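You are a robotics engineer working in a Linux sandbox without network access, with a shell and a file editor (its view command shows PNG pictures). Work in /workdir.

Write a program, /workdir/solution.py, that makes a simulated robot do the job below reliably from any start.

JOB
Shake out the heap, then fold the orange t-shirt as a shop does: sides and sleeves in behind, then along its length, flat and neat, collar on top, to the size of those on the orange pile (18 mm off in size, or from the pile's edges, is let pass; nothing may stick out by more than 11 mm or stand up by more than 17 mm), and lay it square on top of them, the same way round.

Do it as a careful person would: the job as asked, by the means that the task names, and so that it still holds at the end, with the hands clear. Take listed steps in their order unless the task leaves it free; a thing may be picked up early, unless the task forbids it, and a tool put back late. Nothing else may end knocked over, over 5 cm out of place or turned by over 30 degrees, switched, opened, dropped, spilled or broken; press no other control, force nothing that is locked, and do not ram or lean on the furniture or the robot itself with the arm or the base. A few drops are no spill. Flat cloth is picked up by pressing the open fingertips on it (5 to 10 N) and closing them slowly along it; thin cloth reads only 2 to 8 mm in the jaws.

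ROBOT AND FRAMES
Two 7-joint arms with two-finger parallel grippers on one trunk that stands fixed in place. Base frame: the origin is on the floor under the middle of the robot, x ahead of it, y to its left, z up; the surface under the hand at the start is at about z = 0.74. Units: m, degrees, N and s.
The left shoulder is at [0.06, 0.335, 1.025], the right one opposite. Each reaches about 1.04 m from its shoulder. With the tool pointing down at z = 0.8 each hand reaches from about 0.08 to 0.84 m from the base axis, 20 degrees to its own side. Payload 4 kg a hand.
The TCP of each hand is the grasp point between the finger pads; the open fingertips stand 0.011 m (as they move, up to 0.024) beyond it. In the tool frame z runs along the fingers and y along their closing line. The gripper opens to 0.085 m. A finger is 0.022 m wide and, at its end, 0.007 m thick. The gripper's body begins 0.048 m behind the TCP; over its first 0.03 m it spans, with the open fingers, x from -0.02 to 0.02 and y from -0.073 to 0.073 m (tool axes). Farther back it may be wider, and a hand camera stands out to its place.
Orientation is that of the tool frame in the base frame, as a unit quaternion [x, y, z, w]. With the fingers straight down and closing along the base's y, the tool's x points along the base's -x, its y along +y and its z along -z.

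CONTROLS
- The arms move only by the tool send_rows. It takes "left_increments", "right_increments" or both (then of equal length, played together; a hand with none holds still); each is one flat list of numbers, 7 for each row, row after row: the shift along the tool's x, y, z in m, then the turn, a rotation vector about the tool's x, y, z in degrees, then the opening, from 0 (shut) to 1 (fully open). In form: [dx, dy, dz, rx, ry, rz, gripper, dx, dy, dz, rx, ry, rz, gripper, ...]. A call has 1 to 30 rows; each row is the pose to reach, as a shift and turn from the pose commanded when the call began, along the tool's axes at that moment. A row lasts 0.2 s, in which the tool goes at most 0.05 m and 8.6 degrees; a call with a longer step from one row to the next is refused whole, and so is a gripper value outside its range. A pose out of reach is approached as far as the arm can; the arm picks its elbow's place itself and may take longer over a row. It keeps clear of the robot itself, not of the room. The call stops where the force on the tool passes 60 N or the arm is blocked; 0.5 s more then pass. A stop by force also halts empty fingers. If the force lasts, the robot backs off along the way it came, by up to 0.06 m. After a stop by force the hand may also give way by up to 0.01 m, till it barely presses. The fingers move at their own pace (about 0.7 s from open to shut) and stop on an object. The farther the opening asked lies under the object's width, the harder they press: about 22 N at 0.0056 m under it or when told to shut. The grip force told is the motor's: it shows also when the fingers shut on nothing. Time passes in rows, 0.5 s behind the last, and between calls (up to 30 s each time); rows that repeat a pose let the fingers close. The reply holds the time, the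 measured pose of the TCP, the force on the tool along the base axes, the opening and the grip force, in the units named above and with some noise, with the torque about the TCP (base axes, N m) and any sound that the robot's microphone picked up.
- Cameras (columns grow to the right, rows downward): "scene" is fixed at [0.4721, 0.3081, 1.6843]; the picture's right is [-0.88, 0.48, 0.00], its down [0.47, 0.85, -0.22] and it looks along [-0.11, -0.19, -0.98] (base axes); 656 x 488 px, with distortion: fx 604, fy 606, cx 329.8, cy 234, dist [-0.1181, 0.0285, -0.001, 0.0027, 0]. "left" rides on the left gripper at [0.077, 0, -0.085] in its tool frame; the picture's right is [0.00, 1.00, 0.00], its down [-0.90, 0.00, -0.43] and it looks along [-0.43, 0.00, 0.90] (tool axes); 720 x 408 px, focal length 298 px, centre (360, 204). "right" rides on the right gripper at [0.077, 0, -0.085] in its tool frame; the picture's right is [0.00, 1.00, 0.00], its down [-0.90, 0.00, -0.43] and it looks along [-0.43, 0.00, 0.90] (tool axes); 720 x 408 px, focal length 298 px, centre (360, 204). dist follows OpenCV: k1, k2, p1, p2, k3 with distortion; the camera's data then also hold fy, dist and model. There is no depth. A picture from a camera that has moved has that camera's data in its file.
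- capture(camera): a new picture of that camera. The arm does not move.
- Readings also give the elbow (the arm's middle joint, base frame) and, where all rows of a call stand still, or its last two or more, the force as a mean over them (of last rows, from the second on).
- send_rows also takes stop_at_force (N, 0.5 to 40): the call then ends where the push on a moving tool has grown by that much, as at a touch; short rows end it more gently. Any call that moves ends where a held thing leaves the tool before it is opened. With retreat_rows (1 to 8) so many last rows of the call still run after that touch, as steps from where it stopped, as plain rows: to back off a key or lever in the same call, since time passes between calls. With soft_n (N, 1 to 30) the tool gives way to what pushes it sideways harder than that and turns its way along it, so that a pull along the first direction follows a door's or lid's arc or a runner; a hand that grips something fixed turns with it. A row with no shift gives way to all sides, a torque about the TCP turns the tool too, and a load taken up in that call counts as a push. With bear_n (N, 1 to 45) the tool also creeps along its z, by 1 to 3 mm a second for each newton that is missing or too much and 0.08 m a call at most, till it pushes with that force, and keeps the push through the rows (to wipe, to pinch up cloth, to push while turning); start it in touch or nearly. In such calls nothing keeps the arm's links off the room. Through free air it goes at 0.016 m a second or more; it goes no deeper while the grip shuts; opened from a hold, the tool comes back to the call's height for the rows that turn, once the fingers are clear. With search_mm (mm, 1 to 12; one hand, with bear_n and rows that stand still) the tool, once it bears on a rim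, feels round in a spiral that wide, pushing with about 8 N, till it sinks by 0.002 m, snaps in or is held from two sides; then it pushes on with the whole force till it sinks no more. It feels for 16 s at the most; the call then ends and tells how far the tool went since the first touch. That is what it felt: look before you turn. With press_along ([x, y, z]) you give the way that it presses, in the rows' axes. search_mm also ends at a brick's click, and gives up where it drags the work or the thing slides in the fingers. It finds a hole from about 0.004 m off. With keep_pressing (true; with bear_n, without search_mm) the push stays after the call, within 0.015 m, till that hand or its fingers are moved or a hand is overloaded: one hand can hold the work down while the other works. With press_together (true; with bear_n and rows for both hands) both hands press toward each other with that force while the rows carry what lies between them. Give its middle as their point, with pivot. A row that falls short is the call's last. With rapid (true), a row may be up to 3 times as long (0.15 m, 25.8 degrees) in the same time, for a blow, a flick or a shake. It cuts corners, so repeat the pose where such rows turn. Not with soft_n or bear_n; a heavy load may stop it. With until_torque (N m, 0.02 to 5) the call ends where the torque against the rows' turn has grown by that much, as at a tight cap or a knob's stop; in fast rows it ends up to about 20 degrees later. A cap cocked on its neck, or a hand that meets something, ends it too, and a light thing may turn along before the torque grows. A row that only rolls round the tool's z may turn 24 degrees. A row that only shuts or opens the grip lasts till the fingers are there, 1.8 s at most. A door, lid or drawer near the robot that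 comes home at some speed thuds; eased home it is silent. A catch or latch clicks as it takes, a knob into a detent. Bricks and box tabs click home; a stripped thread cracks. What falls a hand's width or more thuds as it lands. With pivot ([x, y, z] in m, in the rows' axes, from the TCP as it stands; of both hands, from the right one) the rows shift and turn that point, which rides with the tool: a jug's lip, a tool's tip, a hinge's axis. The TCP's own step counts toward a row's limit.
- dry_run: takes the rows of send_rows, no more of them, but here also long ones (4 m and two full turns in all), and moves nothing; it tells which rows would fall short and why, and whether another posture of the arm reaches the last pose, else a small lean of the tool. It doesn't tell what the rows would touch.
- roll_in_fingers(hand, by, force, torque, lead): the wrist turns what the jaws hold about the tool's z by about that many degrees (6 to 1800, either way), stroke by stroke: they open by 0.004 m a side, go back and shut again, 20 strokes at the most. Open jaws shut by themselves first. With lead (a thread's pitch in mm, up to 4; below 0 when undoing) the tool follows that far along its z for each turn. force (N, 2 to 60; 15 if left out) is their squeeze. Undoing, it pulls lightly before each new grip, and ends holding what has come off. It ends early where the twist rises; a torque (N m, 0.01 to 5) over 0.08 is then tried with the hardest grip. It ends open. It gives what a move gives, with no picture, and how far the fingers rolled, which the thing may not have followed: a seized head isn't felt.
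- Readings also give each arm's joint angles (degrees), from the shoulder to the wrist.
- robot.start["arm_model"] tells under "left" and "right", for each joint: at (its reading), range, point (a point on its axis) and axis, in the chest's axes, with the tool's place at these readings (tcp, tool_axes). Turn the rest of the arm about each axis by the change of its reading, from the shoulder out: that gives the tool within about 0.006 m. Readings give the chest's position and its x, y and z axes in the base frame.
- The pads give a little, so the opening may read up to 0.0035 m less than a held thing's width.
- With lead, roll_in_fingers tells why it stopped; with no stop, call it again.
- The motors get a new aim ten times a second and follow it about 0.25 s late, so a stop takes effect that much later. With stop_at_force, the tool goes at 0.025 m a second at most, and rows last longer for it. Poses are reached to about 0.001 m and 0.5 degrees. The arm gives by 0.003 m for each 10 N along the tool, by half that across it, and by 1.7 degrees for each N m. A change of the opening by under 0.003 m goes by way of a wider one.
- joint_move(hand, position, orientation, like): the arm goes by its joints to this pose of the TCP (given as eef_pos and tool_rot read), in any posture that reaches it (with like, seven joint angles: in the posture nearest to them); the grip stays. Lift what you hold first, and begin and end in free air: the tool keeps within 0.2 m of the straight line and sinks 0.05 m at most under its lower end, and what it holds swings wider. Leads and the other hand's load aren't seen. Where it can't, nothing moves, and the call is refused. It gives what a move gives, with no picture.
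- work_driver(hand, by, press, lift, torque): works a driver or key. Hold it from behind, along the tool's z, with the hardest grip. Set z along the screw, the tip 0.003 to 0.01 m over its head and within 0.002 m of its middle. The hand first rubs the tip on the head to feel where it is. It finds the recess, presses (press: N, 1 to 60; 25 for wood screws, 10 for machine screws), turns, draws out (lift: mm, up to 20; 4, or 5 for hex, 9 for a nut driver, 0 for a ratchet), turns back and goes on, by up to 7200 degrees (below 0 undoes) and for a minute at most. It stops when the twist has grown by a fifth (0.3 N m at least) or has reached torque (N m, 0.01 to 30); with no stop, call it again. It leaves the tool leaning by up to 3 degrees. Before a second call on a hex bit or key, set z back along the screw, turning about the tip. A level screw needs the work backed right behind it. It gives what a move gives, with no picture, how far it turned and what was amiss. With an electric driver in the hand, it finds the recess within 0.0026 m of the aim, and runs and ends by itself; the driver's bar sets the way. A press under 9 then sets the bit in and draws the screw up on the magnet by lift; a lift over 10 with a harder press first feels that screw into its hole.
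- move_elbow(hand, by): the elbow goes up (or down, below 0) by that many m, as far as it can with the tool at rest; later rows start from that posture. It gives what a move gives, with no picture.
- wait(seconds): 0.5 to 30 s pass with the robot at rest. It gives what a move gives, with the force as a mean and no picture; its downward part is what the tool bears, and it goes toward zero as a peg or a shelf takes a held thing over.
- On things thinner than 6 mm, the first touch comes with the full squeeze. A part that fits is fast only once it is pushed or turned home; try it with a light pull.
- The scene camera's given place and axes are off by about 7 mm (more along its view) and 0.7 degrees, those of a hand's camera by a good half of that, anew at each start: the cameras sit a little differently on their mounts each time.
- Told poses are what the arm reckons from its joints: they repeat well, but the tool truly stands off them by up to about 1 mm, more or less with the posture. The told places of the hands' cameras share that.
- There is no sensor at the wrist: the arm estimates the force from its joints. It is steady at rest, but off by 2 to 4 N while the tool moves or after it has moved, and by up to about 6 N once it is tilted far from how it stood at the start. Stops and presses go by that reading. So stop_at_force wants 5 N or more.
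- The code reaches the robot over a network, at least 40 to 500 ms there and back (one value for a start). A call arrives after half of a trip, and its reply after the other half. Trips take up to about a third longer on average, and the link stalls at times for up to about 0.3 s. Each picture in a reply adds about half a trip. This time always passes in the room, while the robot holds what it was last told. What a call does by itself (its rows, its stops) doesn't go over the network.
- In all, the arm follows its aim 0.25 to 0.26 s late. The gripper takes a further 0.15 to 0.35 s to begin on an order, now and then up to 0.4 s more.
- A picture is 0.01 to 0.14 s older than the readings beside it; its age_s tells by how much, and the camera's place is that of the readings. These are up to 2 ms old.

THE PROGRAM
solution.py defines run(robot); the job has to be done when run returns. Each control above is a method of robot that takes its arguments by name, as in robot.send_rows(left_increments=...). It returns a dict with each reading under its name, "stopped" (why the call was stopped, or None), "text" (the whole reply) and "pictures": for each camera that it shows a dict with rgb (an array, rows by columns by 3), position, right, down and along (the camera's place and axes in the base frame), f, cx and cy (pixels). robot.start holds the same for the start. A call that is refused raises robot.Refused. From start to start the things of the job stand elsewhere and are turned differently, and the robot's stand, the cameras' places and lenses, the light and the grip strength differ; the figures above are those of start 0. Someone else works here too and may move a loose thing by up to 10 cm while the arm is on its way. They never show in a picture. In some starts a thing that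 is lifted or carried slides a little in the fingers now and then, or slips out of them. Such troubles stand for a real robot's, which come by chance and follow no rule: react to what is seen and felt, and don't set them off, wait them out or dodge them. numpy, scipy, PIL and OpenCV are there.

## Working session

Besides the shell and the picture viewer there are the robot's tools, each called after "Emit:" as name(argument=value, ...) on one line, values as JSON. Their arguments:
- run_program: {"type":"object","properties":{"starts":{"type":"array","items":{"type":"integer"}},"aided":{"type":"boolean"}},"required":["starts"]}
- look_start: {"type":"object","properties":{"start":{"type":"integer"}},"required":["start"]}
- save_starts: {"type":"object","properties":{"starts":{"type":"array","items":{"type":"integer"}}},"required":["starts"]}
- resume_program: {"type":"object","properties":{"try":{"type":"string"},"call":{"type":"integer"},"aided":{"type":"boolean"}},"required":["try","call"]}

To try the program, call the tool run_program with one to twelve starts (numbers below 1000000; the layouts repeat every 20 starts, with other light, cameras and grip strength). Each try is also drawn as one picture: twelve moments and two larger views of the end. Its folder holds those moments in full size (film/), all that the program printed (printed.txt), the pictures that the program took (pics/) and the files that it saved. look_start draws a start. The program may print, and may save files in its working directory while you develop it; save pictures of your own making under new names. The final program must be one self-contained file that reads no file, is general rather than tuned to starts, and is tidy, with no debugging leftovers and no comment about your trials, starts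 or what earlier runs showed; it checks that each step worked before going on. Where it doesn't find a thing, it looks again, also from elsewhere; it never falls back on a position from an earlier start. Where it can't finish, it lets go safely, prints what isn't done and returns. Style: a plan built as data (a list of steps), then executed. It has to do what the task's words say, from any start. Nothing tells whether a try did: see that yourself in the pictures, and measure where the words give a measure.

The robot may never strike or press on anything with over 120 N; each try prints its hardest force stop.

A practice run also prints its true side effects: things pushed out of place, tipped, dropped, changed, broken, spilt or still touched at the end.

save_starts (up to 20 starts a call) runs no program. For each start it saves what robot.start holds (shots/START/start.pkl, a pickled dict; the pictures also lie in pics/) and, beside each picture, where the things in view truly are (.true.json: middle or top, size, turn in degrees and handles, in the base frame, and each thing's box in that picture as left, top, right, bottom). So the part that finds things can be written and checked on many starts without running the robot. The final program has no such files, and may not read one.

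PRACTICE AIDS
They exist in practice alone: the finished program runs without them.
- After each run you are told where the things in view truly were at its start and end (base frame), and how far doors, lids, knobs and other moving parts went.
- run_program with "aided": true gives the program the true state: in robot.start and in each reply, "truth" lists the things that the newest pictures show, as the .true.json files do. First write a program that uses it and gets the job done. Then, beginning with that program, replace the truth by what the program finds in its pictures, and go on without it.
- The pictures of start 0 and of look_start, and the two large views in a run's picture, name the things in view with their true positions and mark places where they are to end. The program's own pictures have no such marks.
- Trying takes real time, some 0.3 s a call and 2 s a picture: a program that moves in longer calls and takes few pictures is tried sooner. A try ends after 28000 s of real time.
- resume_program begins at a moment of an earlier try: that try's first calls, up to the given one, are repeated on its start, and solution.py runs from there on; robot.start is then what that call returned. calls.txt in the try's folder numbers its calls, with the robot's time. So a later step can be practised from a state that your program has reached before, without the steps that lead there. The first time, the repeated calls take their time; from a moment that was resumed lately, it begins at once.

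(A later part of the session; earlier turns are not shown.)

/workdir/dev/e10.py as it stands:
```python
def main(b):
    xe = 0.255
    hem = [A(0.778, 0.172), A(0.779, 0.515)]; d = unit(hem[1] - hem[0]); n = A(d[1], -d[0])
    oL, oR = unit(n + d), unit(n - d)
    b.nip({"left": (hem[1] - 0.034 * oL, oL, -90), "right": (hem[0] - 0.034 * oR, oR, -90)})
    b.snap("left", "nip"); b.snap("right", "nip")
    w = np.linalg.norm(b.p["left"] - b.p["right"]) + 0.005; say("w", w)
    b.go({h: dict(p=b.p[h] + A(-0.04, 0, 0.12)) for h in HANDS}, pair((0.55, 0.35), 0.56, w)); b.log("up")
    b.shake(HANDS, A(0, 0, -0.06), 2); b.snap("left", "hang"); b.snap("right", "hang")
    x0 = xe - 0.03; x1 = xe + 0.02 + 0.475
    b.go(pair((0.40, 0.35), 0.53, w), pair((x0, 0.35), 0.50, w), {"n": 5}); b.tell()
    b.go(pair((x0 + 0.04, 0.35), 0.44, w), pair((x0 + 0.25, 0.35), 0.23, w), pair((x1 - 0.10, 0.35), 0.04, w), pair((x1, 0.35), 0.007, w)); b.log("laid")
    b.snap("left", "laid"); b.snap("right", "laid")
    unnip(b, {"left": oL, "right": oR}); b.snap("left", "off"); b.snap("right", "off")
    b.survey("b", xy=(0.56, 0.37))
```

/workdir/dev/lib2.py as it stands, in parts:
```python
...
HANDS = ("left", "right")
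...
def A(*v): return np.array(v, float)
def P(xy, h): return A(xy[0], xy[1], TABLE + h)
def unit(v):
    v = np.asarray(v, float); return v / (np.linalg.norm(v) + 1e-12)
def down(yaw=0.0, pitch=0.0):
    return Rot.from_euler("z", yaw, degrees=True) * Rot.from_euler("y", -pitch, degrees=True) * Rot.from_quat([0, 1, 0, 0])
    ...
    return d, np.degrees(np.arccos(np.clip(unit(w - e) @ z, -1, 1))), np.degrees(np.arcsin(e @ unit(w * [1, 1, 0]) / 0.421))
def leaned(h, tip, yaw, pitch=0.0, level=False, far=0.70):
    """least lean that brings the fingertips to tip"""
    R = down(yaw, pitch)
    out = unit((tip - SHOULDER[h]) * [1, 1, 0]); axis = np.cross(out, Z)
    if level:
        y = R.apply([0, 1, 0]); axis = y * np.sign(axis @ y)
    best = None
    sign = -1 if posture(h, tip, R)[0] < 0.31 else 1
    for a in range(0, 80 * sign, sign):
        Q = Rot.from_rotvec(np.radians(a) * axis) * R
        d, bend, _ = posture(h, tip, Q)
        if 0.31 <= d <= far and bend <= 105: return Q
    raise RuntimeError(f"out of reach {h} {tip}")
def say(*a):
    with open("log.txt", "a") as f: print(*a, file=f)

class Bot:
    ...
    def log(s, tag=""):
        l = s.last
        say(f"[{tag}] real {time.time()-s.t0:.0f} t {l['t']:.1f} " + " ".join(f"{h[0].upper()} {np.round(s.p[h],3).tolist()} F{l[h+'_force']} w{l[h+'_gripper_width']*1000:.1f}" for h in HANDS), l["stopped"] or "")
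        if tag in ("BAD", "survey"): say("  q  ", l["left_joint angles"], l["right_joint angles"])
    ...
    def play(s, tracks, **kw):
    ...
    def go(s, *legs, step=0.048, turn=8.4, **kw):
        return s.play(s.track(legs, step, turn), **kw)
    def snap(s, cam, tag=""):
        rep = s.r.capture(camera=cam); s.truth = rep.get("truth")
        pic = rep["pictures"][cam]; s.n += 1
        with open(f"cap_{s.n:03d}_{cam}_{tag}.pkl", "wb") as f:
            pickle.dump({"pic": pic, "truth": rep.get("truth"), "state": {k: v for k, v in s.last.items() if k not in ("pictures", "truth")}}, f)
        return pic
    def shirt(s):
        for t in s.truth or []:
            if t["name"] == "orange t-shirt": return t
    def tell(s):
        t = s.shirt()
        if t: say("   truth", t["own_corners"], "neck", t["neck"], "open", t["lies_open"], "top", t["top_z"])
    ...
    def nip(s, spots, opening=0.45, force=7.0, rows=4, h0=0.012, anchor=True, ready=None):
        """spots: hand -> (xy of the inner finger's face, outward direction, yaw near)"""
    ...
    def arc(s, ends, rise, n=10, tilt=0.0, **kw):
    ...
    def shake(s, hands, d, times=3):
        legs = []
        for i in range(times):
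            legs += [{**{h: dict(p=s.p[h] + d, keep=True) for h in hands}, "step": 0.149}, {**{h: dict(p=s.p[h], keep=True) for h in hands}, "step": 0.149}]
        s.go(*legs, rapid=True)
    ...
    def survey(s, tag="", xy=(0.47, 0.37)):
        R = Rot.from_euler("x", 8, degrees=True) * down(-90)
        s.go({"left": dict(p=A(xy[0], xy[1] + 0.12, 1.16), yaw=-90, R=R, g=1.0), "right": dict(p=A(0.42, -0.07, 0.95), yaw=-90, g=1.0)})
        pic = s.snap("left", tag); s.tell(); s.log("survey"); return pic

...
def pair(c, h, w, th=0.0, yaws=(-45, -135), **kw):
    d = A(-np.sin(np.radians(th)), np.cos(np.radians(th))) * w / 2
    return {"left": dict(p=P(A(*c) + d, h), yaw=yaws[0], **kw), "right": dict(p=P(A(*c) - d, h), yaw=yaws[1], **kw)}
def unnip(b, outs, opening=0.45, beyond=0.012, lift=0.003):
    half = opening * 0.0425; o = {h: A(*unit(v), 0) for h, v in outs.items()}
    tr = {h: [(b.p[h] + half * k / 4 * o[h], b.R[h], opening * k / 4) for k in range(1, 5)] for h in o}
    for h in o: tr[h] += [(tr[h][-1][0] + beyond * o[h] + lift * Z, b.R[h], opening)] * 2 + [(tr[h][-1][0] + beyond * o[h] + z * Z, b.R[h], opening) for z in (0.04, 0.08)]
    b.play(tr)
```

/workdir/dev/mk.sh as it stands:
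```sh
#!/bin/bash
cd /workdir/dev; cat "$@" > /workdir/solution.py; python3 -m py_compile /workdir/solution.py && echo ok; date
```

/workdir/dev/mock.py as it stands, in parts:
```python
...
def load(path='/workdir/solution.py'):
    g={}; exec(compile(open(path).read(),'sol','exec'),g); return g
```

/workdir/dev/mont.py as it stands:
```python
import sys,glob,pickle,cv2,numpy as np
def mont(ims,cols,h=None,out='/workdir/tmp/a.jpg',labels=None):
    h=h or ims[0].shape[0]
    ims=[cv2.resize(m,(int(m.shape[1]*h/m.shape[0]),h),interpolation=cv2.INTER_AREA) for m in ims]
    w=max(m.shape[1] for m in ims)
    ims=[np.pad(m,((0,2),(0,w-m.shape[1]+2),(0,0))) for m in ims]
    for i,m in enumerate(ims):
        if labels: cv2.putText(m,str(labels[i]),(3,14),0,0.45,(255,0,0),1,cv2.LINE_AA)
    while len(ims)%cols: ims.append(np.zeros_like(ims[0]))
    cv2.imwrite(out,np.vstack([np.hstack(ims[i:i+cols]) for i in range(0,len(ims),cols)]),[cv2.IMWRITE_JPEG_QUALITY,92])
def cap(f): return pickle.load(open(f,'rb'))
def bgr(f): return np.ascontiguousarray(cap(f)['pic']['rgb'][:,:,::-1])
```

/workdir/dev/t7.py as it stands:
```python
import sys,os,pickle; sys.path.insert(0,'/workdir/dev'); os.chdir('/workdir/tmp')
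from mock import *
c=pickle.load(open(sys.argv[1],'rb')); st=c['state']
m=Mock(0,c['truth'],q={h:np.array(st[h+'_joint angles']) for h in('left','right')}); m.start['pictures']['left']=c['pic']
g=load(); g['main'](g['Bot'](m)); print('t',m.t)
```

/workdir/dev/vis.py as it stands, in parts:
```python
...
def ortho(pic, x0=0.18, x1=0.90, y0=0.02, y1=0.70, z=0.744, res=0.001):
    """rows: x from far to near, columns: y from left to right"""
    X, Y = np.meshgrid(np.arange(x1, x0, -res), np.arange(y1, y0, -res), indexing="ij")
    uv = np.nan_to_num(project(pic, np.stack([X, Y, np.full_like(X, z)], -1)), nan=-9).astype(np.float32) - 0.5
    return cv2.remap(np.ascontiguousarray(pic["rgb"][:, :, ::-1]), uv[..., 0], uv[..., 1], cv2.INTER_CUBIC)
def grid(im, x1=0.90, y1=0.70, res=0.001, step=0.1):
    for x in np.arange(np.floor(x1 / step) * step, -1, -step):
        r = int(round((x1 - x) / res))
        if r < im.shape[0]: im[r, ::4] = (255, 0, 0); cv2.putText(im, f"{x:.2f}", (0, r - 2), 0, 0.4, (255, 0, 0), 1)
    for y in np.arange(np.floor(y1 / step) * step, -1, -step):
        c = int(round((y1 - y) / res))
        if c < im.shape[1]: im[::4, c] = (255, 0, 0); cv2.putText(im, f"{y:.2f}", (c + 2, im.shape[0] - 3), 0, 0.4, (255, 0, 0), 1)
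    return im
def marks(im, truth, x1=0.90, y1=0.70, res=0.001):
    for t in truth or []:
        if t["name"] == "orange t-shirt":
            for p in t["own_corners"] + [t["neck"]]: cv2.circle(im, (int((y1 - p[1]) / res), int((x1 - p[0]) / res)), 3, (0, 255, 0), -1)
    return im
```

```bash
cd /workdir; python3 - <<'E'
s=open('/workdir/dev/lib2.py').read()
s=s.replace(""" * 2 + [(tr[h][-1][0] + beyond * o[h] + z * Z, b.R[h], opening) for z in (0.04, 0.08)]
    b.play(tr)""",""" * 2
    b.play(tr)
    b.go({h: dict(p=b.p[h] + 0.08 * Z) for h in o})""").replace("far=0.70","far=0.69")
open('/workdir/dev/lib2.py','w').write(s)
E
sh dev/mk.sh lib2.py e10.py; rm -f tmp/log.txt; python3 dev/t7.py /workdir/runs/011_start0/cap_003_left_b.pkl
```

```text
ok
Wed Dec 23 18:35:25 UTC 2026
call 5 ['main:182', 'go:105', 'play:64'] {'left j2': (12, -17.997)}
call 6 ['main:183', 'go:105', 'play:64'] {'left j2': (4, 3.256)}
t 23.7
```

Emit:
resume_program(try="runs/011_start0", call=30, aided=true)

```text
start 0: the program ran to its end; ended at 116 s after 18 calls; force stops 0; side effects: none; picture: runs/012_start0/film.png
truly, at the start (base frame, m): orange t-shirt middle [0.486, 0.308, 0.776], its own corners (two of the hem, then the upper outer ends) [[0.559, 0.304, 0.743], [0.474, 0.287, 0.76], [0.47, 0.409, 0.741], [0.54, 0.231, 0.741]], the middle of its top edge [0.393, 0.356, 0.742], 17% lying open; folded orange t-shirt middle [0.448, -0.059, 0.771], turned -80.0 degrees; folded orange t-shirt middle [0.459, -0.047, 0.75], turned -82.0 degrees
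truly, at the end (base frame, m): orange t-shirt middle [0.544, 0.365, 0.745], its own corners (two of the hem, then the upper outer ends) [[0.749, 0.527, 0.763], [0.771, 0.199, 0.746], [0.387, 0.196, 0.754], [0.475, 0.529, 0.742]], the middle of its top edge [0.325, 0.385, 0.742], 88% lying open; folded orange t-shirt middle [0.448, -0.059, 0.771], turned -80.0 degrees; folded orange t-shirt middle [0.459, -0.047, 0.75], turned -82.0 degrees; shirt tub middle [0.689, -0.362, 0.775], turned -1.0 degrees
```

```bash
cd /workdir; cut -c1-200 runs/012_start0/log.txt | grep -v '  q '; python3 - <<'E'
import sys,glob; sys.path.insert(0,'dev')
from mont import *; from vis import *
fs=sorted(glob.glob('runs/012_start0/cap*')); ims=[bgr(f)[100:,160:560] for f in fs[:-1]]
a=np.vstack([np.hstack(ims[0::2]),np.hstack(ims[1::2])]); c=cap(fs[-1]); res=0.66/616
o=marks(grid(ortho(c['pic'],0.2,0.86,0.1,0.66,0.745,res),0.86,0.66,res),c['truth'],0.86,0.66,res)[:616]
cv2.imwrite('tmp/a.jpg',cv2.resize(np.hstack([a,o]),None,fx=0.85,fy=0.85,interpolation=cv2.INTER_AREA))
E
```

```text
[nipped] real 18 t 91.9 L [0.758, 0.488, 0.749] F[-0.5, 0.8, 7.0] w3.6 R [0.759, 0.2, 0.749] F[-0.3, -1.5, 6.4] w3.2 
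w 0.29237658721140564
[up] real 40 t 96.2 L [0.55, 0.496, 1.3] F[-0.6, -0.1, 0.0] w3.6 R [0.55, 0.204, 1.3] F[0.1, -0.6, -0.6] w2.9 
   truth [[0.53, 0.511, 1.303], [0.564, 0.21, 1.293], [0.496, 0.18, 0.922], [0.575, 0.504, 0.933]] neck [0.548, 0.367, 0.846] open 0.13 top 1.304
[laid] real 97 t 107.4 L [0.75, 0.496, 0.747] F[-3.0, -0.4, 8.3] w3.6 R [0.75, 0.204, 0.747] F[-3.6, -0.2, 8.9] w2.9 
   truth [[0.749, 0.527, 0.763], [0.771, 0.199, 0.746], [0.387, 0.196, 0.754], [0.475, 0.529, 0.742]] neck [0.325, 0.385, 0.742] open 0.88 top 0.765
[survey] real 125 t 115.1 L [0.56, 0.49, 1.16] F[-0.6, -1.1, 1.3] w85.1 R [0.42, -0.07, 0.95] F[-0.8, 0.9, 1.5] w84.8 
```

View /workdir/tmp/a.jpg

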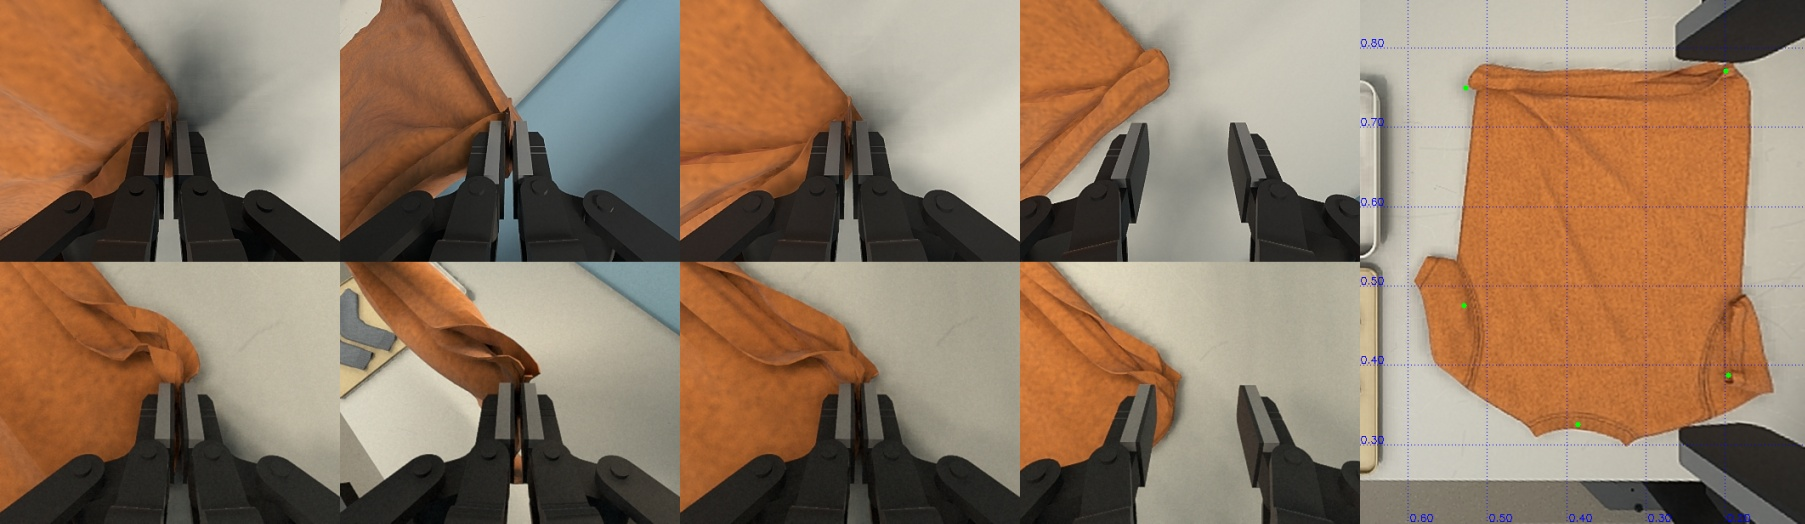

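```bash
cd /workdir; tail -3 runs/012_start0/calls.txt; cat > dev/e11.py <<'E'
o = A(0.305, 0.382); u = unit(A(0.75, 0.341) - o); v = A(-u[1], u[0])
def W(a, c): return o + a * u + c * v
def UV(p): return (A(*p) - o) @ u, (A(*p) - o) @ v
def main(b):
    for side, sleeve, hem in ((1, (0.45, 0.576), (0.745, 0.514)), (-1, (0.41, 0.147), (0.745, 0.168))):
        for q, gap in ((hem, 0.028), (sleeve, 0.03)):
            a, c = UV(q); c = abs(c) - gap
            b.nip({"left": (W(a, side * c), side * v, -180)})
            b.arc({"left": P(W(a, side * (0.212 - c)), 0.016)}, 0.75 * (c - 0.11) + 0.005, tilt=30, n=6)
            if side == 1: b.snap("left", "over")
            b.go({"left": dict(g=0.3)}, {"left": dict(p=b.p["left"] + A(*(-side * v * 0.025), 0.006), keep=True)}, {"left": dict(p=b.p["left"] + A(*(-side * v * 0.04), 0.07))})
            if side == 1: b.snap("left", "off")
    b.survey("s", xy=(0.56, 0.37))
E
sh dev/mk.sh lib2.py e11.py; rm -f tmp/log.txt; python3 dev/t7.py /workdir/runs/012_start0/cap_009_left_b.pkl
```

```text
46 112.1 s capture
47 115.1 s send_rows
48 115.4 s capture
ok
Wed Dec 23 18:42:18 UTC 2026
t 39.89999999999999
```

```bash
cd /workdir; cat >> dev/e11.py <<'E'
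    oL, oR = unit(u + 0.7 * v), unit(u - 0.9 * v)
    b.nip({"left": (W(0.467, 0.1) - 0.036 * oL, oL, -90), "right": (W(0.467, -0.1) - 0.036 * oR, oR, -90)})
    a = {h: UV(b.p[h][:2]) for h in HANDS}
    b.arc({h: P(W(0.495 - a[h][0], a[h][1]), 0.028) for h in HANDS}, 0.17, n=12, tilt=0); b.log("over")
    b.snap("left", "lover")
    b.go({h: dict(g=0.3) for h in HANDS}, {h: dict(p=b.p[h] + A(*(-u * 0.025), 0.004), keep=True) for h in HANDS}, {h: dict(p=b.p[h] + A(*(-u * 0.03), 0.08), keep=True) for h in HANDS})
    b.survey("l", xy=(0.47, 0.37))
    b.go({"left": dict(p=A(0.43, 0.44, 0.90), R=Rot.from_euler("x", -25, degrees=True) * down(-90))}); b.snap("left", "side")
E
sh dev/mk.sh lib2.py e11.py; rm -f tmp/log.txt; python3 dev/t7.py /workdir/runs/012_start0/cap_009_left_b.pkl
```

```text
ok
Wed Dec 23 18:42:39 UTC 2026
t 55.099999999999994
```

Emit:
resume_program(try="runs/012_start0", call=47, aided=true)

```text
start 0: the program ran to its end; ended at 183 s after 31 calls; force stops 0; side effects: none; picture: runs/013_start0/film.png
truly, at the start (base frame, m): orange t-shirt middle [0.486, 0.308, 0.776], its own corners (two of the hem, then the upper outer ends) [[0.559, 0.304, 0.743], [0.474, 0.287, 0.76], [0.47, 0.409, 0.741], [0.54, 0.231, 0.741]], the middle of its top edge [0.393, 0.356, 0.742], 17% lying open; folded orange t-shirt middle [0.448, -0.059, 0.771], turned -80.0 degrees; folded orange t-shirt middle [0.459, -0.047, 0.75], turned -82.0 degrees
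truly, at the end (base frame, m): orange t-shirt middle [0.551, 0.358, 0.749], its own corners (two of the hem, then the upper outer ends) [[0.715, 0.375, 0.761], [0.78, 0.282, 0.753], [0.43, 0.361, 0.746], [0.452, 0.454, 0.752]], the middle of its top edge [0.331, 0.376, 0.743], 55% lying open; folded orange t-shirt middle [0.448, -0.059, 0.771], turned -80.0 degrees; folded orange t-shirt middle [0.459, -0.047, 0.75], turned -82.0 degrees; sock tray middle [0.4, 0.813, 0.746], turned -90.0 degrees
```

```bash
cd /workdir; cut -c1-200 runs/013_start0/log.txt | grep -v '  q '; python3 - <<'E'
import sys,glob; sys.path.insert(0,'dev')
from mont import *; from vis import *
fs=sorted(glob.glob('runs/013_start0/cap*')); ims=[]
for f in fs:
    c=cap(f)
    if f.endswith(('_s.pkl','_l.pkl')):
        res=0.56/408; ims.append(marks(grid(ortho(c['pic'],0.24,0.80,0.12,0.6,0.75,res),0.8,0.6,res),c['truth'],0.8,0.6,res))
    else: ims.append(bgr(f)[:,150:570])
mont(ims,4,408)
E
```

```text
[nipped] real 22 t 122.1 L [0.744, 0.488, 0.747] F[-0.7, -0.6, 7.3] w4.9 R [0.42, -0.07, 0.948] F[-1.0, 0.4, 0.2] w84.8 
[nipped] real 57 t 132.7 L [0.447, 0.549, 0.745] F[0.4, 0.4, 5.2] w3.6 R [0.42, -0.07, 0.948] F[0.3, 1.7, 0.0] w84.8 
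[nipped] real 99 t 144.1 L [0.747, 0.19, 0.745] F[0.3, -1.9, 6.3] w2.9 R [0.42, -0.07, 0.948] F[-0.2, 1.0, -0.2] w84.8 
[nipped] real 134 t 154.9 L [0.414, 0.177, 0.746] F[0.6, -2.6, 7.2] w4.0 R [0.42, -0.07, 0.948] F[-0.1, 0.1, 0.4] w84.8 
   truth [[0.716, 0.38, 0.758], [0.781, 0.286, 0.753], [0.43, 0.362, 0.746], [0.452, 0.454, 0.752]] neck [0.332, 0.376, 0.743] open 0.54 top 0.784
[survey] real 153 t 162.5 L [0.56, 0.49, 1.16] F[-0.7, 0.5, -0.1] w84.8 R [0.42, -0.07, 0.95] F[0.0, 0.5, 1.1] w84.8 
[nipped] real 172 t 169.5 L [0.749, 0.422, 0.746] F[1.2, 1.1, 5.6] w0.0 R [0.741, 0.266, 0.752] F[0.3, -1.7, 7.8] w0.4 
[over] real 181 t 174.1 L [0.369, 0.457, 0.768] F[-0.2, -0.3, 1.3] w0.0 R [0.348, 0.302, 0.768] F[0.2, 0.7, 0.4] w0.4 
   truth [[0.715, 0.375, 0.761], [0.78, 0.282, 0.753], [0.43, 0.361, 0.746], [0.452, 0.454, 0.752]] neck [0.331, 0.376, 0.743] open 0.55 top 0.785
[survey] real 188 t 179.9 L [0.47, 0.49, 1.16] F[-0.1, -0.3, 1.1] w84.8 R [0.42, -0.07, 0.95] F[1.0, 1.7, 0.5] w85.1 
```

View /workdir/tmp/a.jpg

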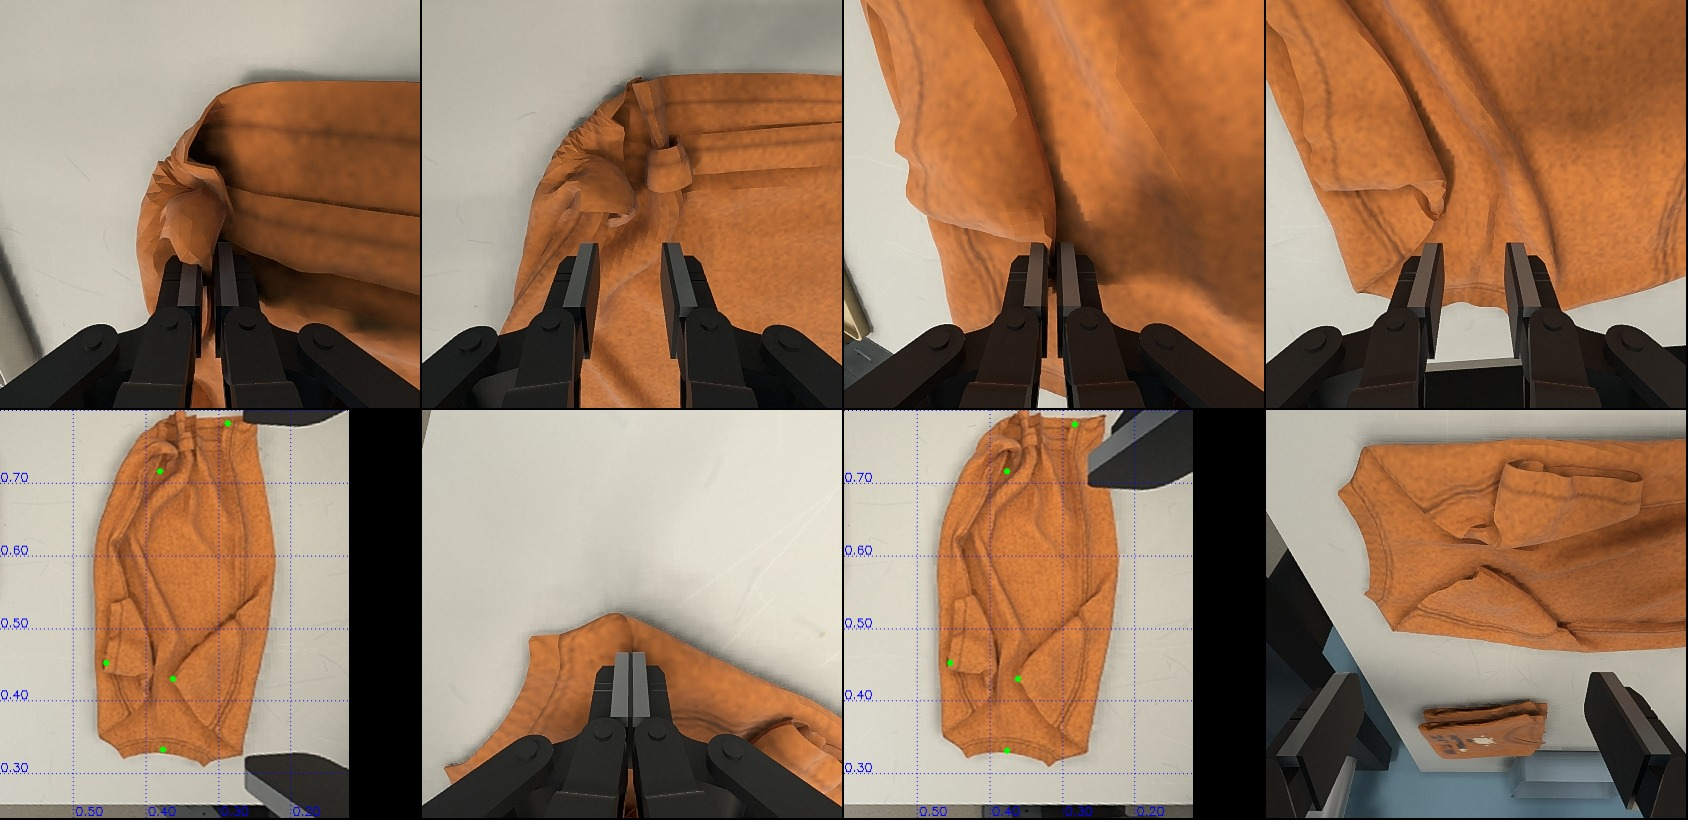

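```bash
cd /workdir
cat > dev/e12.py <<'E'
def main(b):
    xe = 0.255
    o = A(0.273, 0.343); u = unit(A(0.755, 0.378) - o); v = A(-u[1], u[0])
    def W(a, c): return o + a * u + c * v
    oL, oR = unit(u + 0.7 * v), unit(u - 0.7 * v)
    b.nip({"left": (W(0.436, 0.155) - 0.028 * oL, oL, -90), "right": (W(0.439, -0.155) - 0.028 * oR, oR, -90)})
    w = np.linalg.norm(b.p["left"] - b.p["right"]) + 0.003; say("w", w); ya = (-55, -125)
    b.go({h: dict(p=b.p[h] + A(-0.04, 0, 0.12)) for h in HANDS}, pair((0.60, 0.35), 0.50, w, 0, ya)); b.log("up")
    b.shake(HANDS, A(0, 0, -0.06), 2); b.snap("left", "hang"); b.tell()
    x1 = xe + 0.08; x0 = x1 + 0.42 + 0.07
    b.go(pair((x0, 0.35), 0.45, w, 0, ya), {"n": 2}, pair((x0 - 0.04, 0.35), 0.40, w, 0, ya), pair((x1 + 0.10, 0.35), 0.05, w, 0, ya), pair((x1, 0.35), 0.008, w, 0, ya)); b.log("laid")
    b.snap("left", "laid")
    unnip(b, {"left": A(-0.82, 0.57), "right": A(-0.82, -0.57)}, opening=0.4, beyond=0.0)
    b.survey("c", xy=(0.54, 0.37))
E
sh dev/mk.sh lib2.py e12.py; rm -f tmp/log.txt; python3 dev/t7.py /workdir/runs/009_start0/cap_005_left_b.pkl
```

```text
ok
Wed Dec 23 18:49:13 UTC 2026
t 20.8
```

```bash
cd /workdir; sed -i 's/unnip(b, {"left": A(-0.82, 0.57), "right": A(-0.82, -0.57)}, opening=0.4, beyond=0.0)/unnip(b, {"left": A(-0.82, -0.57), "right": A(-0.82, 0.57)}, opening=0.4, beyond=0.015, lift=0.008)/' dev/e12.py; sh dev/mk.sh lib2.py e12.py
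```

```text
ok
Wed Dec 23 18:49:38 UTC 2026
```

Emit:
resume_program(try="runs/009_start0", call=24, aided=true)

```text
start 0: the program ran to its end; ended at 87 s after 11 calls; force stops 0; side effects: none; picture: runs/014_start0/film.png
truly, at the start (base frame, m): orange t-shirt middle [0.486, 0.308, 0.776], its own corners (two of the hem, then the upper outer ends) [[0.559, 0.304, 0.743], [0.474, 0.287, 0.76], [0.47, 0.409, 0.741], [0.54, 0.231, 0.741]], the middle of its top edge [0.393, 0.356, 0.742], 17% lying open; folded orange t-shirt middle [0.448, -0.059, 0.771], turned -80.0 degrees; folded orange t-shirt middle [0.459, -0.047, 0.75], turned -82.0 degrees
truly, at the end (base frame, m): orange t-shirt middle [0.492, 0.348, 0.747], its own corners (two of the hem, then the upper outer ends) [[0.737, 0.182, 0.742], [0.721, 0.507, 0.742], [0.379, 0.514, 0.746], [0.396, 0.203, 0.741]], the middle of its top edge [0.37, 0.354, 0.748], 81% lying open; folded orange t-shirt middle [0.448, -0.059, 0.771], turned -80.0 degrees; folded orange t-shirt middle [0.459, -0.047, 0.75], turned -82.0 degrees
```

```bash
cd /workdir; cat > dev/mix.py <<'E'
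import sys,glob; sys.path.insert(0,'/workdir/dev')
from mont import *; from vis import *
import argparse
ap=argparse.ArgumentParser(); ap.add_argument('f',nargs='+'); ap.add_argument('-c',type=int,default=4); ap.add_argument('-H',type=int,default=408); ap.add_argument('-b',default='0.22,0.84,0.06,0.66'); ap.add_argument('-z',type=float,default=0.745)
a=ap.parse_args(); x0,x1,y0,y1=map(float,a.b.split(',')); ims=[]; res=(x1-x0)/a.H
for f in a.f:
    c=cap(f)
    if len(f.split('_')[-1])<=5 and 'scene' not in f: ims.append(marks(grid(ortho(c['pic'],x0,x1,y0,y1,a.z,res),x1,y1,res),c['truth'],x1,y1,res))
    else: ims.append(bgr(f)[:,150:570])
mont(ims,min(a.c,len(ims)),a.H,labels=[f.split('/')[-1][4:-4] for f in a.f])
E
cut -c1-200 runs/014_start0/log.txt | grep -v '  q '; python3 dev/mix.py runs/014_start0/cap* -H 520
```

```text
[nipped] real 18 t 69.3 L [0.676, 0.512, 0.745] F[1.6, 0.2, 4.6] w2.9 R [0.705, 0.239, 0.749] F[0.5, -2.3, 7.0] w2.3 
w 0.2780800569631152
[up] real 30 t 72.3 L [0.6, 0.489, 1.24] F[0.5, 0.8, -1.3] w2.9 R [0.6, 0.211, 1.24] F[0.5, 0.1, -0.9] w2.3 
   truth [[0.545, 0.204, 0.799], [0.582, 0.527, 0.817], [0.568, 0.501, 1.142], [0.639, 0.143, 1.154]] neck [0.658, 0.356, 1.189] open 0.18 top 1.243
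[laid] real 64 t 80.8 L [0.335, 0.489, 0.748] F[1.4, -1.3, 4.3] w2.9 R [0.335, 0.211, 0.748] F[1.6, 1.5, 4.8] w2.3 
   truth [[0.737, 0.182, 0.742], [0.721, 0.507, 0.742], [0.379, 0.514, 0.746], [0.396, 0.203, 0.741]] neck [0.37, 0.354, 0.748] open 0.81 top 0.791
[survey] real 83 t 86.8 L [0.54, 0.49, 1.16] F[-0.9, -0.7, 0.2] w84.8 R [0.42, -0.07, 0.95] F[-0.5, 0.5, -0.3] w85.1 
```

View /workdir/tmp/a.jpg

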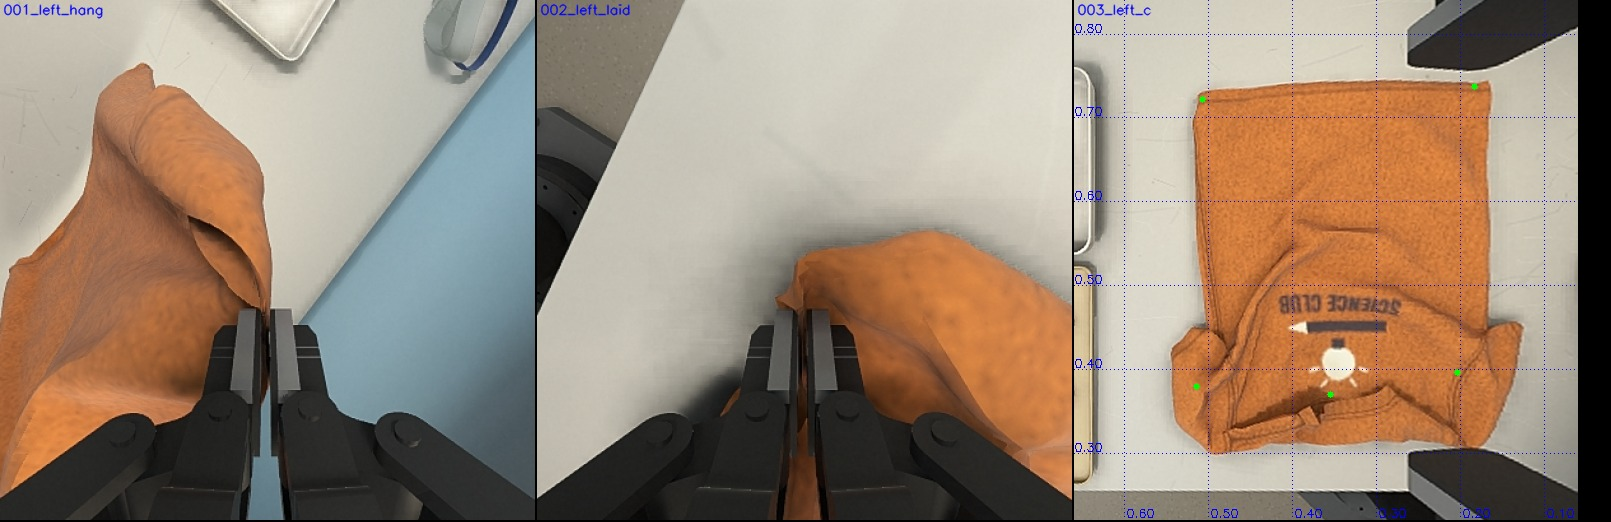

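```bash
cd /workdir
python3 - <<'E'
import sys,pickle,json,glob; sys.path.insert(0,'dev')
from mont import *; from vis import *
ims=[]
for n in range(20):
    s=pickle.load(open(f'shots/{n}/start.pkl','rb')); out=[]
    for cam in ('left','right','scene'):
        rgb=cv2.GaussianBlur(s['pictures'][cam]['rgb'],(5,5),0).astype(float)+1
        a=np.log(rgb[...,0]/rgb[...,1]); b=np.log(rgb[...,1]/rgb[...,2]); m=(a>0.28)&(b>0.3)&(rgb[...,0]>70)
        t=(rgb.mean(2)>140)&~m
        out.append(f"{cam[0]} {np.median(a[m]):.2f},{np.median(b[m]):.2f} (p2 {np.percentile(a[m],2):.2f},{np.percentile(b[m],2):.2f}) tab {np.median(a[t]):.2f},{np.median(b[t]):.2f}")
    print(n,' | '.join(out))
    ims.append(np.ascontiguousarray(s['pictures']['scene']['rgb'][:,:,::-1]))
mont(ims,5,230,labels=list(range(20)))
E
```

```text
0 l 0.52,0.62 (p2 0.37,0.35) tab 0.03,0.08 | r 0.55,0.75 (p2 0.35,0.35) tab 0.03,0.10 | s 0.57,0.73 (p2 0.36,0.35) tab 0.05,0.11
1 l 0.52,0.52 (p2 0.44,0.33) tab 0.02,-0.01 | r 0.54,0.63 (p2 0.41,0.33) tab 0.02,0.03 | s 0.55,0.65 (p2 0.39,0.33) tab 0.02,0.03
2 l 0.59,0.64 (p2 0.45,0.36) tab 0.07,0.08 | r 0.56,0.71 (p2 0.40,0.34) tab 0.03,0.06 | s 0.59,0.72 (p2 0.39,0.35) tab 0.05,0.08
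3 l 0.58,0.61 (p2 0.46,0.35) tab 0.07,0.06 | r 0.59,0.73 (p2 0.41,0.34) tab 0.06,0.08 | s 0.56,0.66 (p2 0.37,0.34) tab 0.05,0.08
4 l 0.61,0.70 (p2 0.42,0.37) tab 0.10,0.14 | r 0.57,0.70 (p2 0.41,0.35) tab 0.04,0.07 | s 0.59,0.74 (p2 0.40,0.35) tab 0.06,0.08
5 l 0.54,0.58 (p2 0.41,0.35) tab 0.04,0.06 | r 0.59,0.73 (p2 0.40,0.34) tab 0.07,0.09 | s 0.60,0.71 (p2 0.40,0.35) tab 0.07,0.08
6 l 0.47,0.55 (p2 0.38,0.33) tab -0.02,0.02 | r 0.58,0.71 (p2 0.43,0.34) tab 0.05,0.05 | s 0.52,0.59 (p2 0.36,0.34) tab 0.03,0.07
7 l 0.57,0.71 (p2 0.37,0.36) tab 0.08,0.15 | r 0.72,0.90 (p2 0.37,0.35) tab 0.19,0.23 | s 0.61,0.76 (p2 0.36,0.36) tab 0.09,0.14
8 l 0.55,0.65 (p2 0.39,0.36) tab 0.06,0.11 | r 0.62,0.77 (p2 0.40,0.35) tab 0.08,0.10 | s 0.60,0.76 (p2 0.36,0.36) tab 0.06,0.10
9 l 0.49,0.52 (p2 0.39,0.33) tab 0.00,0.02 | r 0.56,0.68 (p2 0.41,0.35) tab 0.03,0.04 | s 0.58,0.72 (p2 0.40,0.34) tab 0.04,0.04
10 l 0.57,0.65 (p2 0.41,0.36) tab 0.07,0.10 | r 0.60,0.75 (p2 0.39,0.35) tab 0.07,0.11 | s 0.61,0.78 (p2 0.37,0.36) tab 0.08,0.12
11 l 0.53,0.57 (p2 0.41,0.34) tab 0.04,0.05 | r 0.53,0.65 (p2 0.37,0.34) tab 0.00,0.04 | s 0.57,0.69 (p2 0.40,0.35) tab 0.04,0.06
12 l 0.56,0.60 (p2 0.43,0.35) tab 0.05,0.07 | r 0.59,0.78 (p2 0.41,0.35) tab 0.05,0.09 | s 0.59,0.71 (p2 0.39,0.35) tab 0.06,0.09
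13 l 0.54,0.66 (p2 0.39,0.36) tab 0.03,0.10 | r 0.61,0.76 (p2 0.41,0.36) tab 0.09,0.11 | s 0.63,0.75 (p2 0.39,0.36) tab 0.10,0.11
14 l 0.58,0.66 (p2 0.41,0.37) tab 0.08,0.11 | r 0.58,0.66 (p2 0.37,0.34) tab 0.05,0.07 | s 0.59,0.71 (p2 0.39,0.35) tab 0.05,0.06
15 l 0.52,0.60 (p2 0.39,0.34) tab 0.04,0.07 | r 0.51,0.69 (p2 0.36,0.34) tab -0.01,0.04 | s 0.56,0.71 (p2 0.36,0.35) tab 0.04,0.09
16 l 0.52,0.61 (p2 0.40,0.37) tab 0.03,0.09 | r 0.55,0.73 (p2 0.37,0.36) tab 0.03,0.09 | s 0.53,0.67 (p2 0.33,0.34) tab 0.01,0.07
17 l 0.56,0.62 (p2 0.41,0.36) tab 0.08,0.09 | r 0.57,0.73 (p2 0.39,0.35) tab 0.04,0.07 | s 0.57,0.68 (p2 0.37,0.34) tab 0.05,0.08
18 l 0.56,0.62 (p2 0.43,0.37) tab 0.05,0.07 | r 0.55,0.69 (p2 0.38,0.34) tab 0.03,0.07 | s 0.60,0.70 (p2 0.39,0.35) tab 0.07,0.09
19 l 0.58,0.64 (p2 0.42,0.35) tab 0.07,0.08 | r 0.60,0.70 (p2 0.43,0.35) tab 0.07,0.07 | s 0.62,0.73 (p2 0.42,0.34) tab 0.08,0.07
```

View /workdir/tmp/a.jpg

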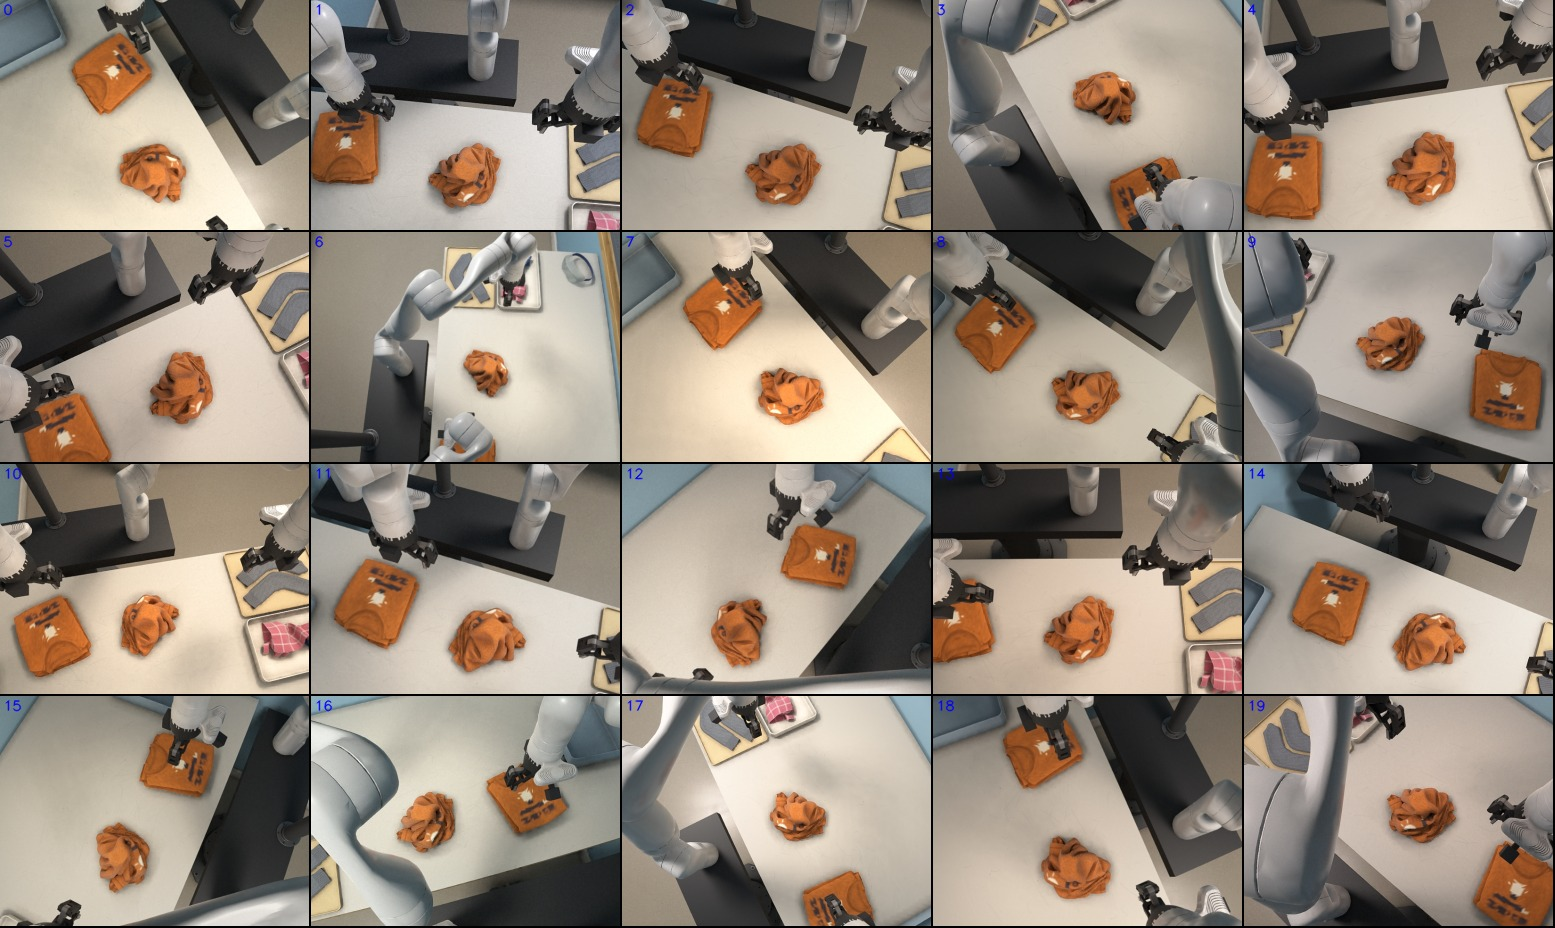

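```bash
cd /workdir; cat > dev/e13.py <<'E'
def nip2(b, spots, gap, opening, force, tilt, anchor, rows):
    half = opening * 0.0425; R = {}; yaw = {}; out = {}; c = {}
    for h, (xy, o, near) in spots.items():
        out[h] = A(*unit(o), 0); yaw[h] = (np.degrees(np.arctan2(o[1], o[0])) - 90 - near + 90) % 180 + near - 90
        c[h] = A(*xy) + (half - gap) * out[h][:2]; R[h] = leaned(h, P(c[h], 0), yaw[h], level=True)
        z = R[h].apply(Z); c[h] = c[h] + 0.008 * np.clip(z[:2] * 4, -1, 1)
        R[h] = Rot.from_rotvec(np.radians(tilt) * np.cross(Z, out[h])) * R[h]
    b.go({h: dict(p=P(c[h], 0.05), R=R[h], yaw=yaw[h], g=opening) for h in spots}, {h: dict(p=P(c[h], 0.012), keep=True) for h in spots})
    tr = {h: [(b.p[h], b.R[h], opening)] * 4 + [(b.p[h] - anchor * half * min(1, k / rows) * out[h], b.R[h], opening * max(0, 1 - k / rows)) for k in range(1, rows + 3)] for h in spots}
    b.play(tr, bear_n=force)
def main(b):
    b.snap("left", "x"); os.remove("cap_001_left_x.pkl"); b.n = 0
    for var in [(0.028, 0.45, 7, 0, 1, 4), (0.028, 0.45, 14, 0, 1, 4), (0.028, 0.45, 8, 8, 1, 4), (0.02, 0.45, 8, 8, 1, 1), (0.042, 0.45, 7, 0, 1, 4), (0.042, 0.45, 7, 0, 0, 1), (0.02, 0.4, 4, 14, 1, 4)]:
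        hem = np.array(b.shirt()["own_corners"])[:2, :2]; hem = hem[np.argsort(hem[:, 1])]; d = unit(hem[1] - hem[0]); n = A(d[1], -d[0])
        nip2(b, {"left": (hem[1] - 0.008 * n + 0.002 * d, d, -180), "right": (hem[0] - 0.008 * n - 0.002 * d, -d, -180)}, *var); b.log(str(var))
        p = dict(b.p)
        b.go({h: dict(p=p[h] + A(-0.02, 0, 0.09)) for h in HANDS}); b.snap("left", "up"); b.snap("right", "up"); b.log("up")
        b.go({h: dict(p=P(p[h], 0.007), level=True) for h in HANDS})
        unnip(b, {"left": d, "right": -d}); b.snap("scene", "x"); b.tell()
        if b.shirt() is None: break
    b.survey("c")
E
sh dev/mk.sh lib2.py e13.py; rm -f tmp/log.txt; python3 dev/t7.py /workdir/runs/009_start0/cap_003_left_a.pkl
```

```text
ok
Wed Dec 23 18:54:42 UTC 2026
t 73.09999999999998
```

Emit:
resume_program(try="runs/009_start0", call=15, aided=true)

```text
start 0: the program ran to its end; ended at 136 s after 66 calls; force stops 0; side effects: none; picture: runs/015_start0/film.png
truly, at the start (base frame, m): orange t-shirt middle [0.486, 0.308, 0.776], its own corners (two of the hem, then the upper outer ends) [[0.559, 0.304, 0.743], [0.474, 0.287, 0.76], [0.47, 0.409, 0.741], [0.54, 0.231, 0.741]], the middle of its top edge [0.393, 0.356, 0.742], 17% lying open; folded orange t-shirt middle [0.448, -0.059, 0.771], turned -80.0 degrees; folded orange t-shirt middle [0.459, -0.047, 0.75], turned -82.0 degrees
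truly, at the end (base frame, m): orange t-shirt middle [0.471, 0.359, 0.747], its own corners (two of the hem, then the upper outer ends) [[0.692, 0.184, 0.742], [0.678, 0.497, 0.742], [0.429, 0.575, 0.747], [0.357, 0.118, 0.759]], the middle of its top edge [0.302, 0.375, 0.742], 76% lying open; folded orange t-shirt middle [0.448, -0.059, 0.771], turned -80.0 degrees; folded orange t-shirt middle [0.459, -0.047, 0.75], turned -82.0 degrees
```

```bash
cd /workdir; cut -c1-170 runs/015_start0/log.txt | grep -v '  q ' | sed 's/F\[[^]]*\]//g; s/real [0-9]* //'; python3 - <<'E'
import sys,glob; sys.path.insert(0,'dev')
from mont import *
ims=[bgr(f)[130:350,220:500] for k in('left','right') for f in sorted(glob.glob(f'runs/015_start0/cap*{k}_up*'))]
mont(ims,len(ims)//2,220)
E
```

```text
[(0.028, 0.45, 7, 0, 1, 4)] t 45.2 L [0.636, 0.537, 0.745]  w2.9 R [0.678, 0.246, 0.75]  w3.2 
[up] t 46.7 L [0.616, 0.537, 0.835]  w2.9 R [0.658, 0.246, 0.84]  w3.2 
   truth [[0.68, 0.221, 0.742], [0.642, 0.545, 0.745], [0.361, 0.589, 0.746], [0.345, 0.118, 0.761]] neck [0.303, 0.374, 0.742] open 0.72 top 0.786
[(0.028, 0.45, 14, 0, 1, 4)] t 57.9 L [0.639, 0.518, 0.745]  w6.5 R [0.685, 0.25, 0.749]  w4.0 
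[up] t 59.7 L [0.619, 0.518, 0.835]  w4.9 R [0.665, 0.25, 0.839]  w3.6 
   truth [[0.685, 0.218, 0.742], [0.648, 0.543, 0.747], [0.368, 0.589, 0.746], [0.351, 0.117, 0.761]] neck [0.303, 0.374, 0.742] open 0.73 top 0.786
[(0.028, 0.45, 8, 8, 1, 4)] t 70.4 L [0.641, 0.518, 0.745]  w4.9 R [0.68, 0.242, 0.749]  w4.0 
[up] t 72.2 L [0.621, 0.518, 0.835]  w4.3 R [0.66, 0.242, 0.839]  w3.6 
   truth [[0.682, 0.22, 0.742], [0.65, 0.542, 0.746], [0.371, 0.589, 0.746], [0.351, 0.117, 0.761]] neck [0.303, 0.374, 0.742] open 0.74 top 0.785
[(0.02, 0.45, 8, 8, 1, 1)] t 83.6 L [0.644, 0.52, 0.744]  w4.9 R [0.679, 0.241, 0.749]  w3.2 
[up] t 85.4 L [0.624, 0.52, 0.834]  w4.9 R [0.659, 0.241, 0.839]  w3.2 
   truth [[0.685, 0.215, 0.742], [0.657, 0.531, 0.747], [0.384, 0.588, 0.746], [0.353, 0.118, 0.761]] neck [0.303, 0.375, 0.742] open 0.73 top 0.784
[(0.042, 0.45, 7, 0, 1, 4)] t 96.6 L [0.653, 0.491, 0.746]  w5.2 R [0.684, 0.256, 0.75]  w3.6 
[up] t 98.7 L [0.633, 0.491, 0.836]  w4.3 R [0.664, 0.256, 0.84]  w3.6 
   truth [[0.688, 0.205, 0.742], [0.665, 0.531, 0.745], [0.397, 0.587, 0.746], [0.357, 0.118, 0.76]] neck [0.303, 0.375, 0.742] open 0.75 top 0.783
[(0.042, 0.45, 7, 0, 0, 1)] t 111.7 L [0.659, 0.508, 0.745]  w3.6 R [0.688, 0.231, 0.75]  w4.0 
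[up] t 113.0 L [0.639, 0.508, 0.835]  w3.6 R [0.668, 0.231, 0.84]  w3.6 
   truth [[0.693, 0.197, 0.742], [0.674, 0.51, 0.742], [0.419, 0.579, 0.746], [0.358, 0.118, 0.759]] neck [0.302, 0.375, 0.742] open 0.75 top 0.781
[(0.02, 0.4, 4, 14, 1, 4)] t 123.9 L [0.665, 0.491, 0.744]  w3.2 R [0.69, 0.209, 0.749]  w3.2 
[up] t 125.3 L [0.645, 0.491, 0.834]  w3.2 R [0.67, 0.209, 0.839]  w3.2 
   truth [[0.692, 0.184, 0.742], [0.678, 0.497, 0.742], [0.429, 0.575, 0.747], [0.357, 0.118, 0.759]] neck [0.302, 0.375, 0.742] open 0.76 top 0.777
   truth [[0.692, 0.184, 0.742], [0.678, 0.497, 0.742], [0.429, 0.575, 0.747], [0.357, 0.118, 0.759]] neck [0.302, 0.375, 0.742] open 0.76 top 0.777
[survey] t 135.0 L [0.47, 0.49, 1.16]  w85.1 R [0.42, -0.07, 0.95]  w85.1 
```

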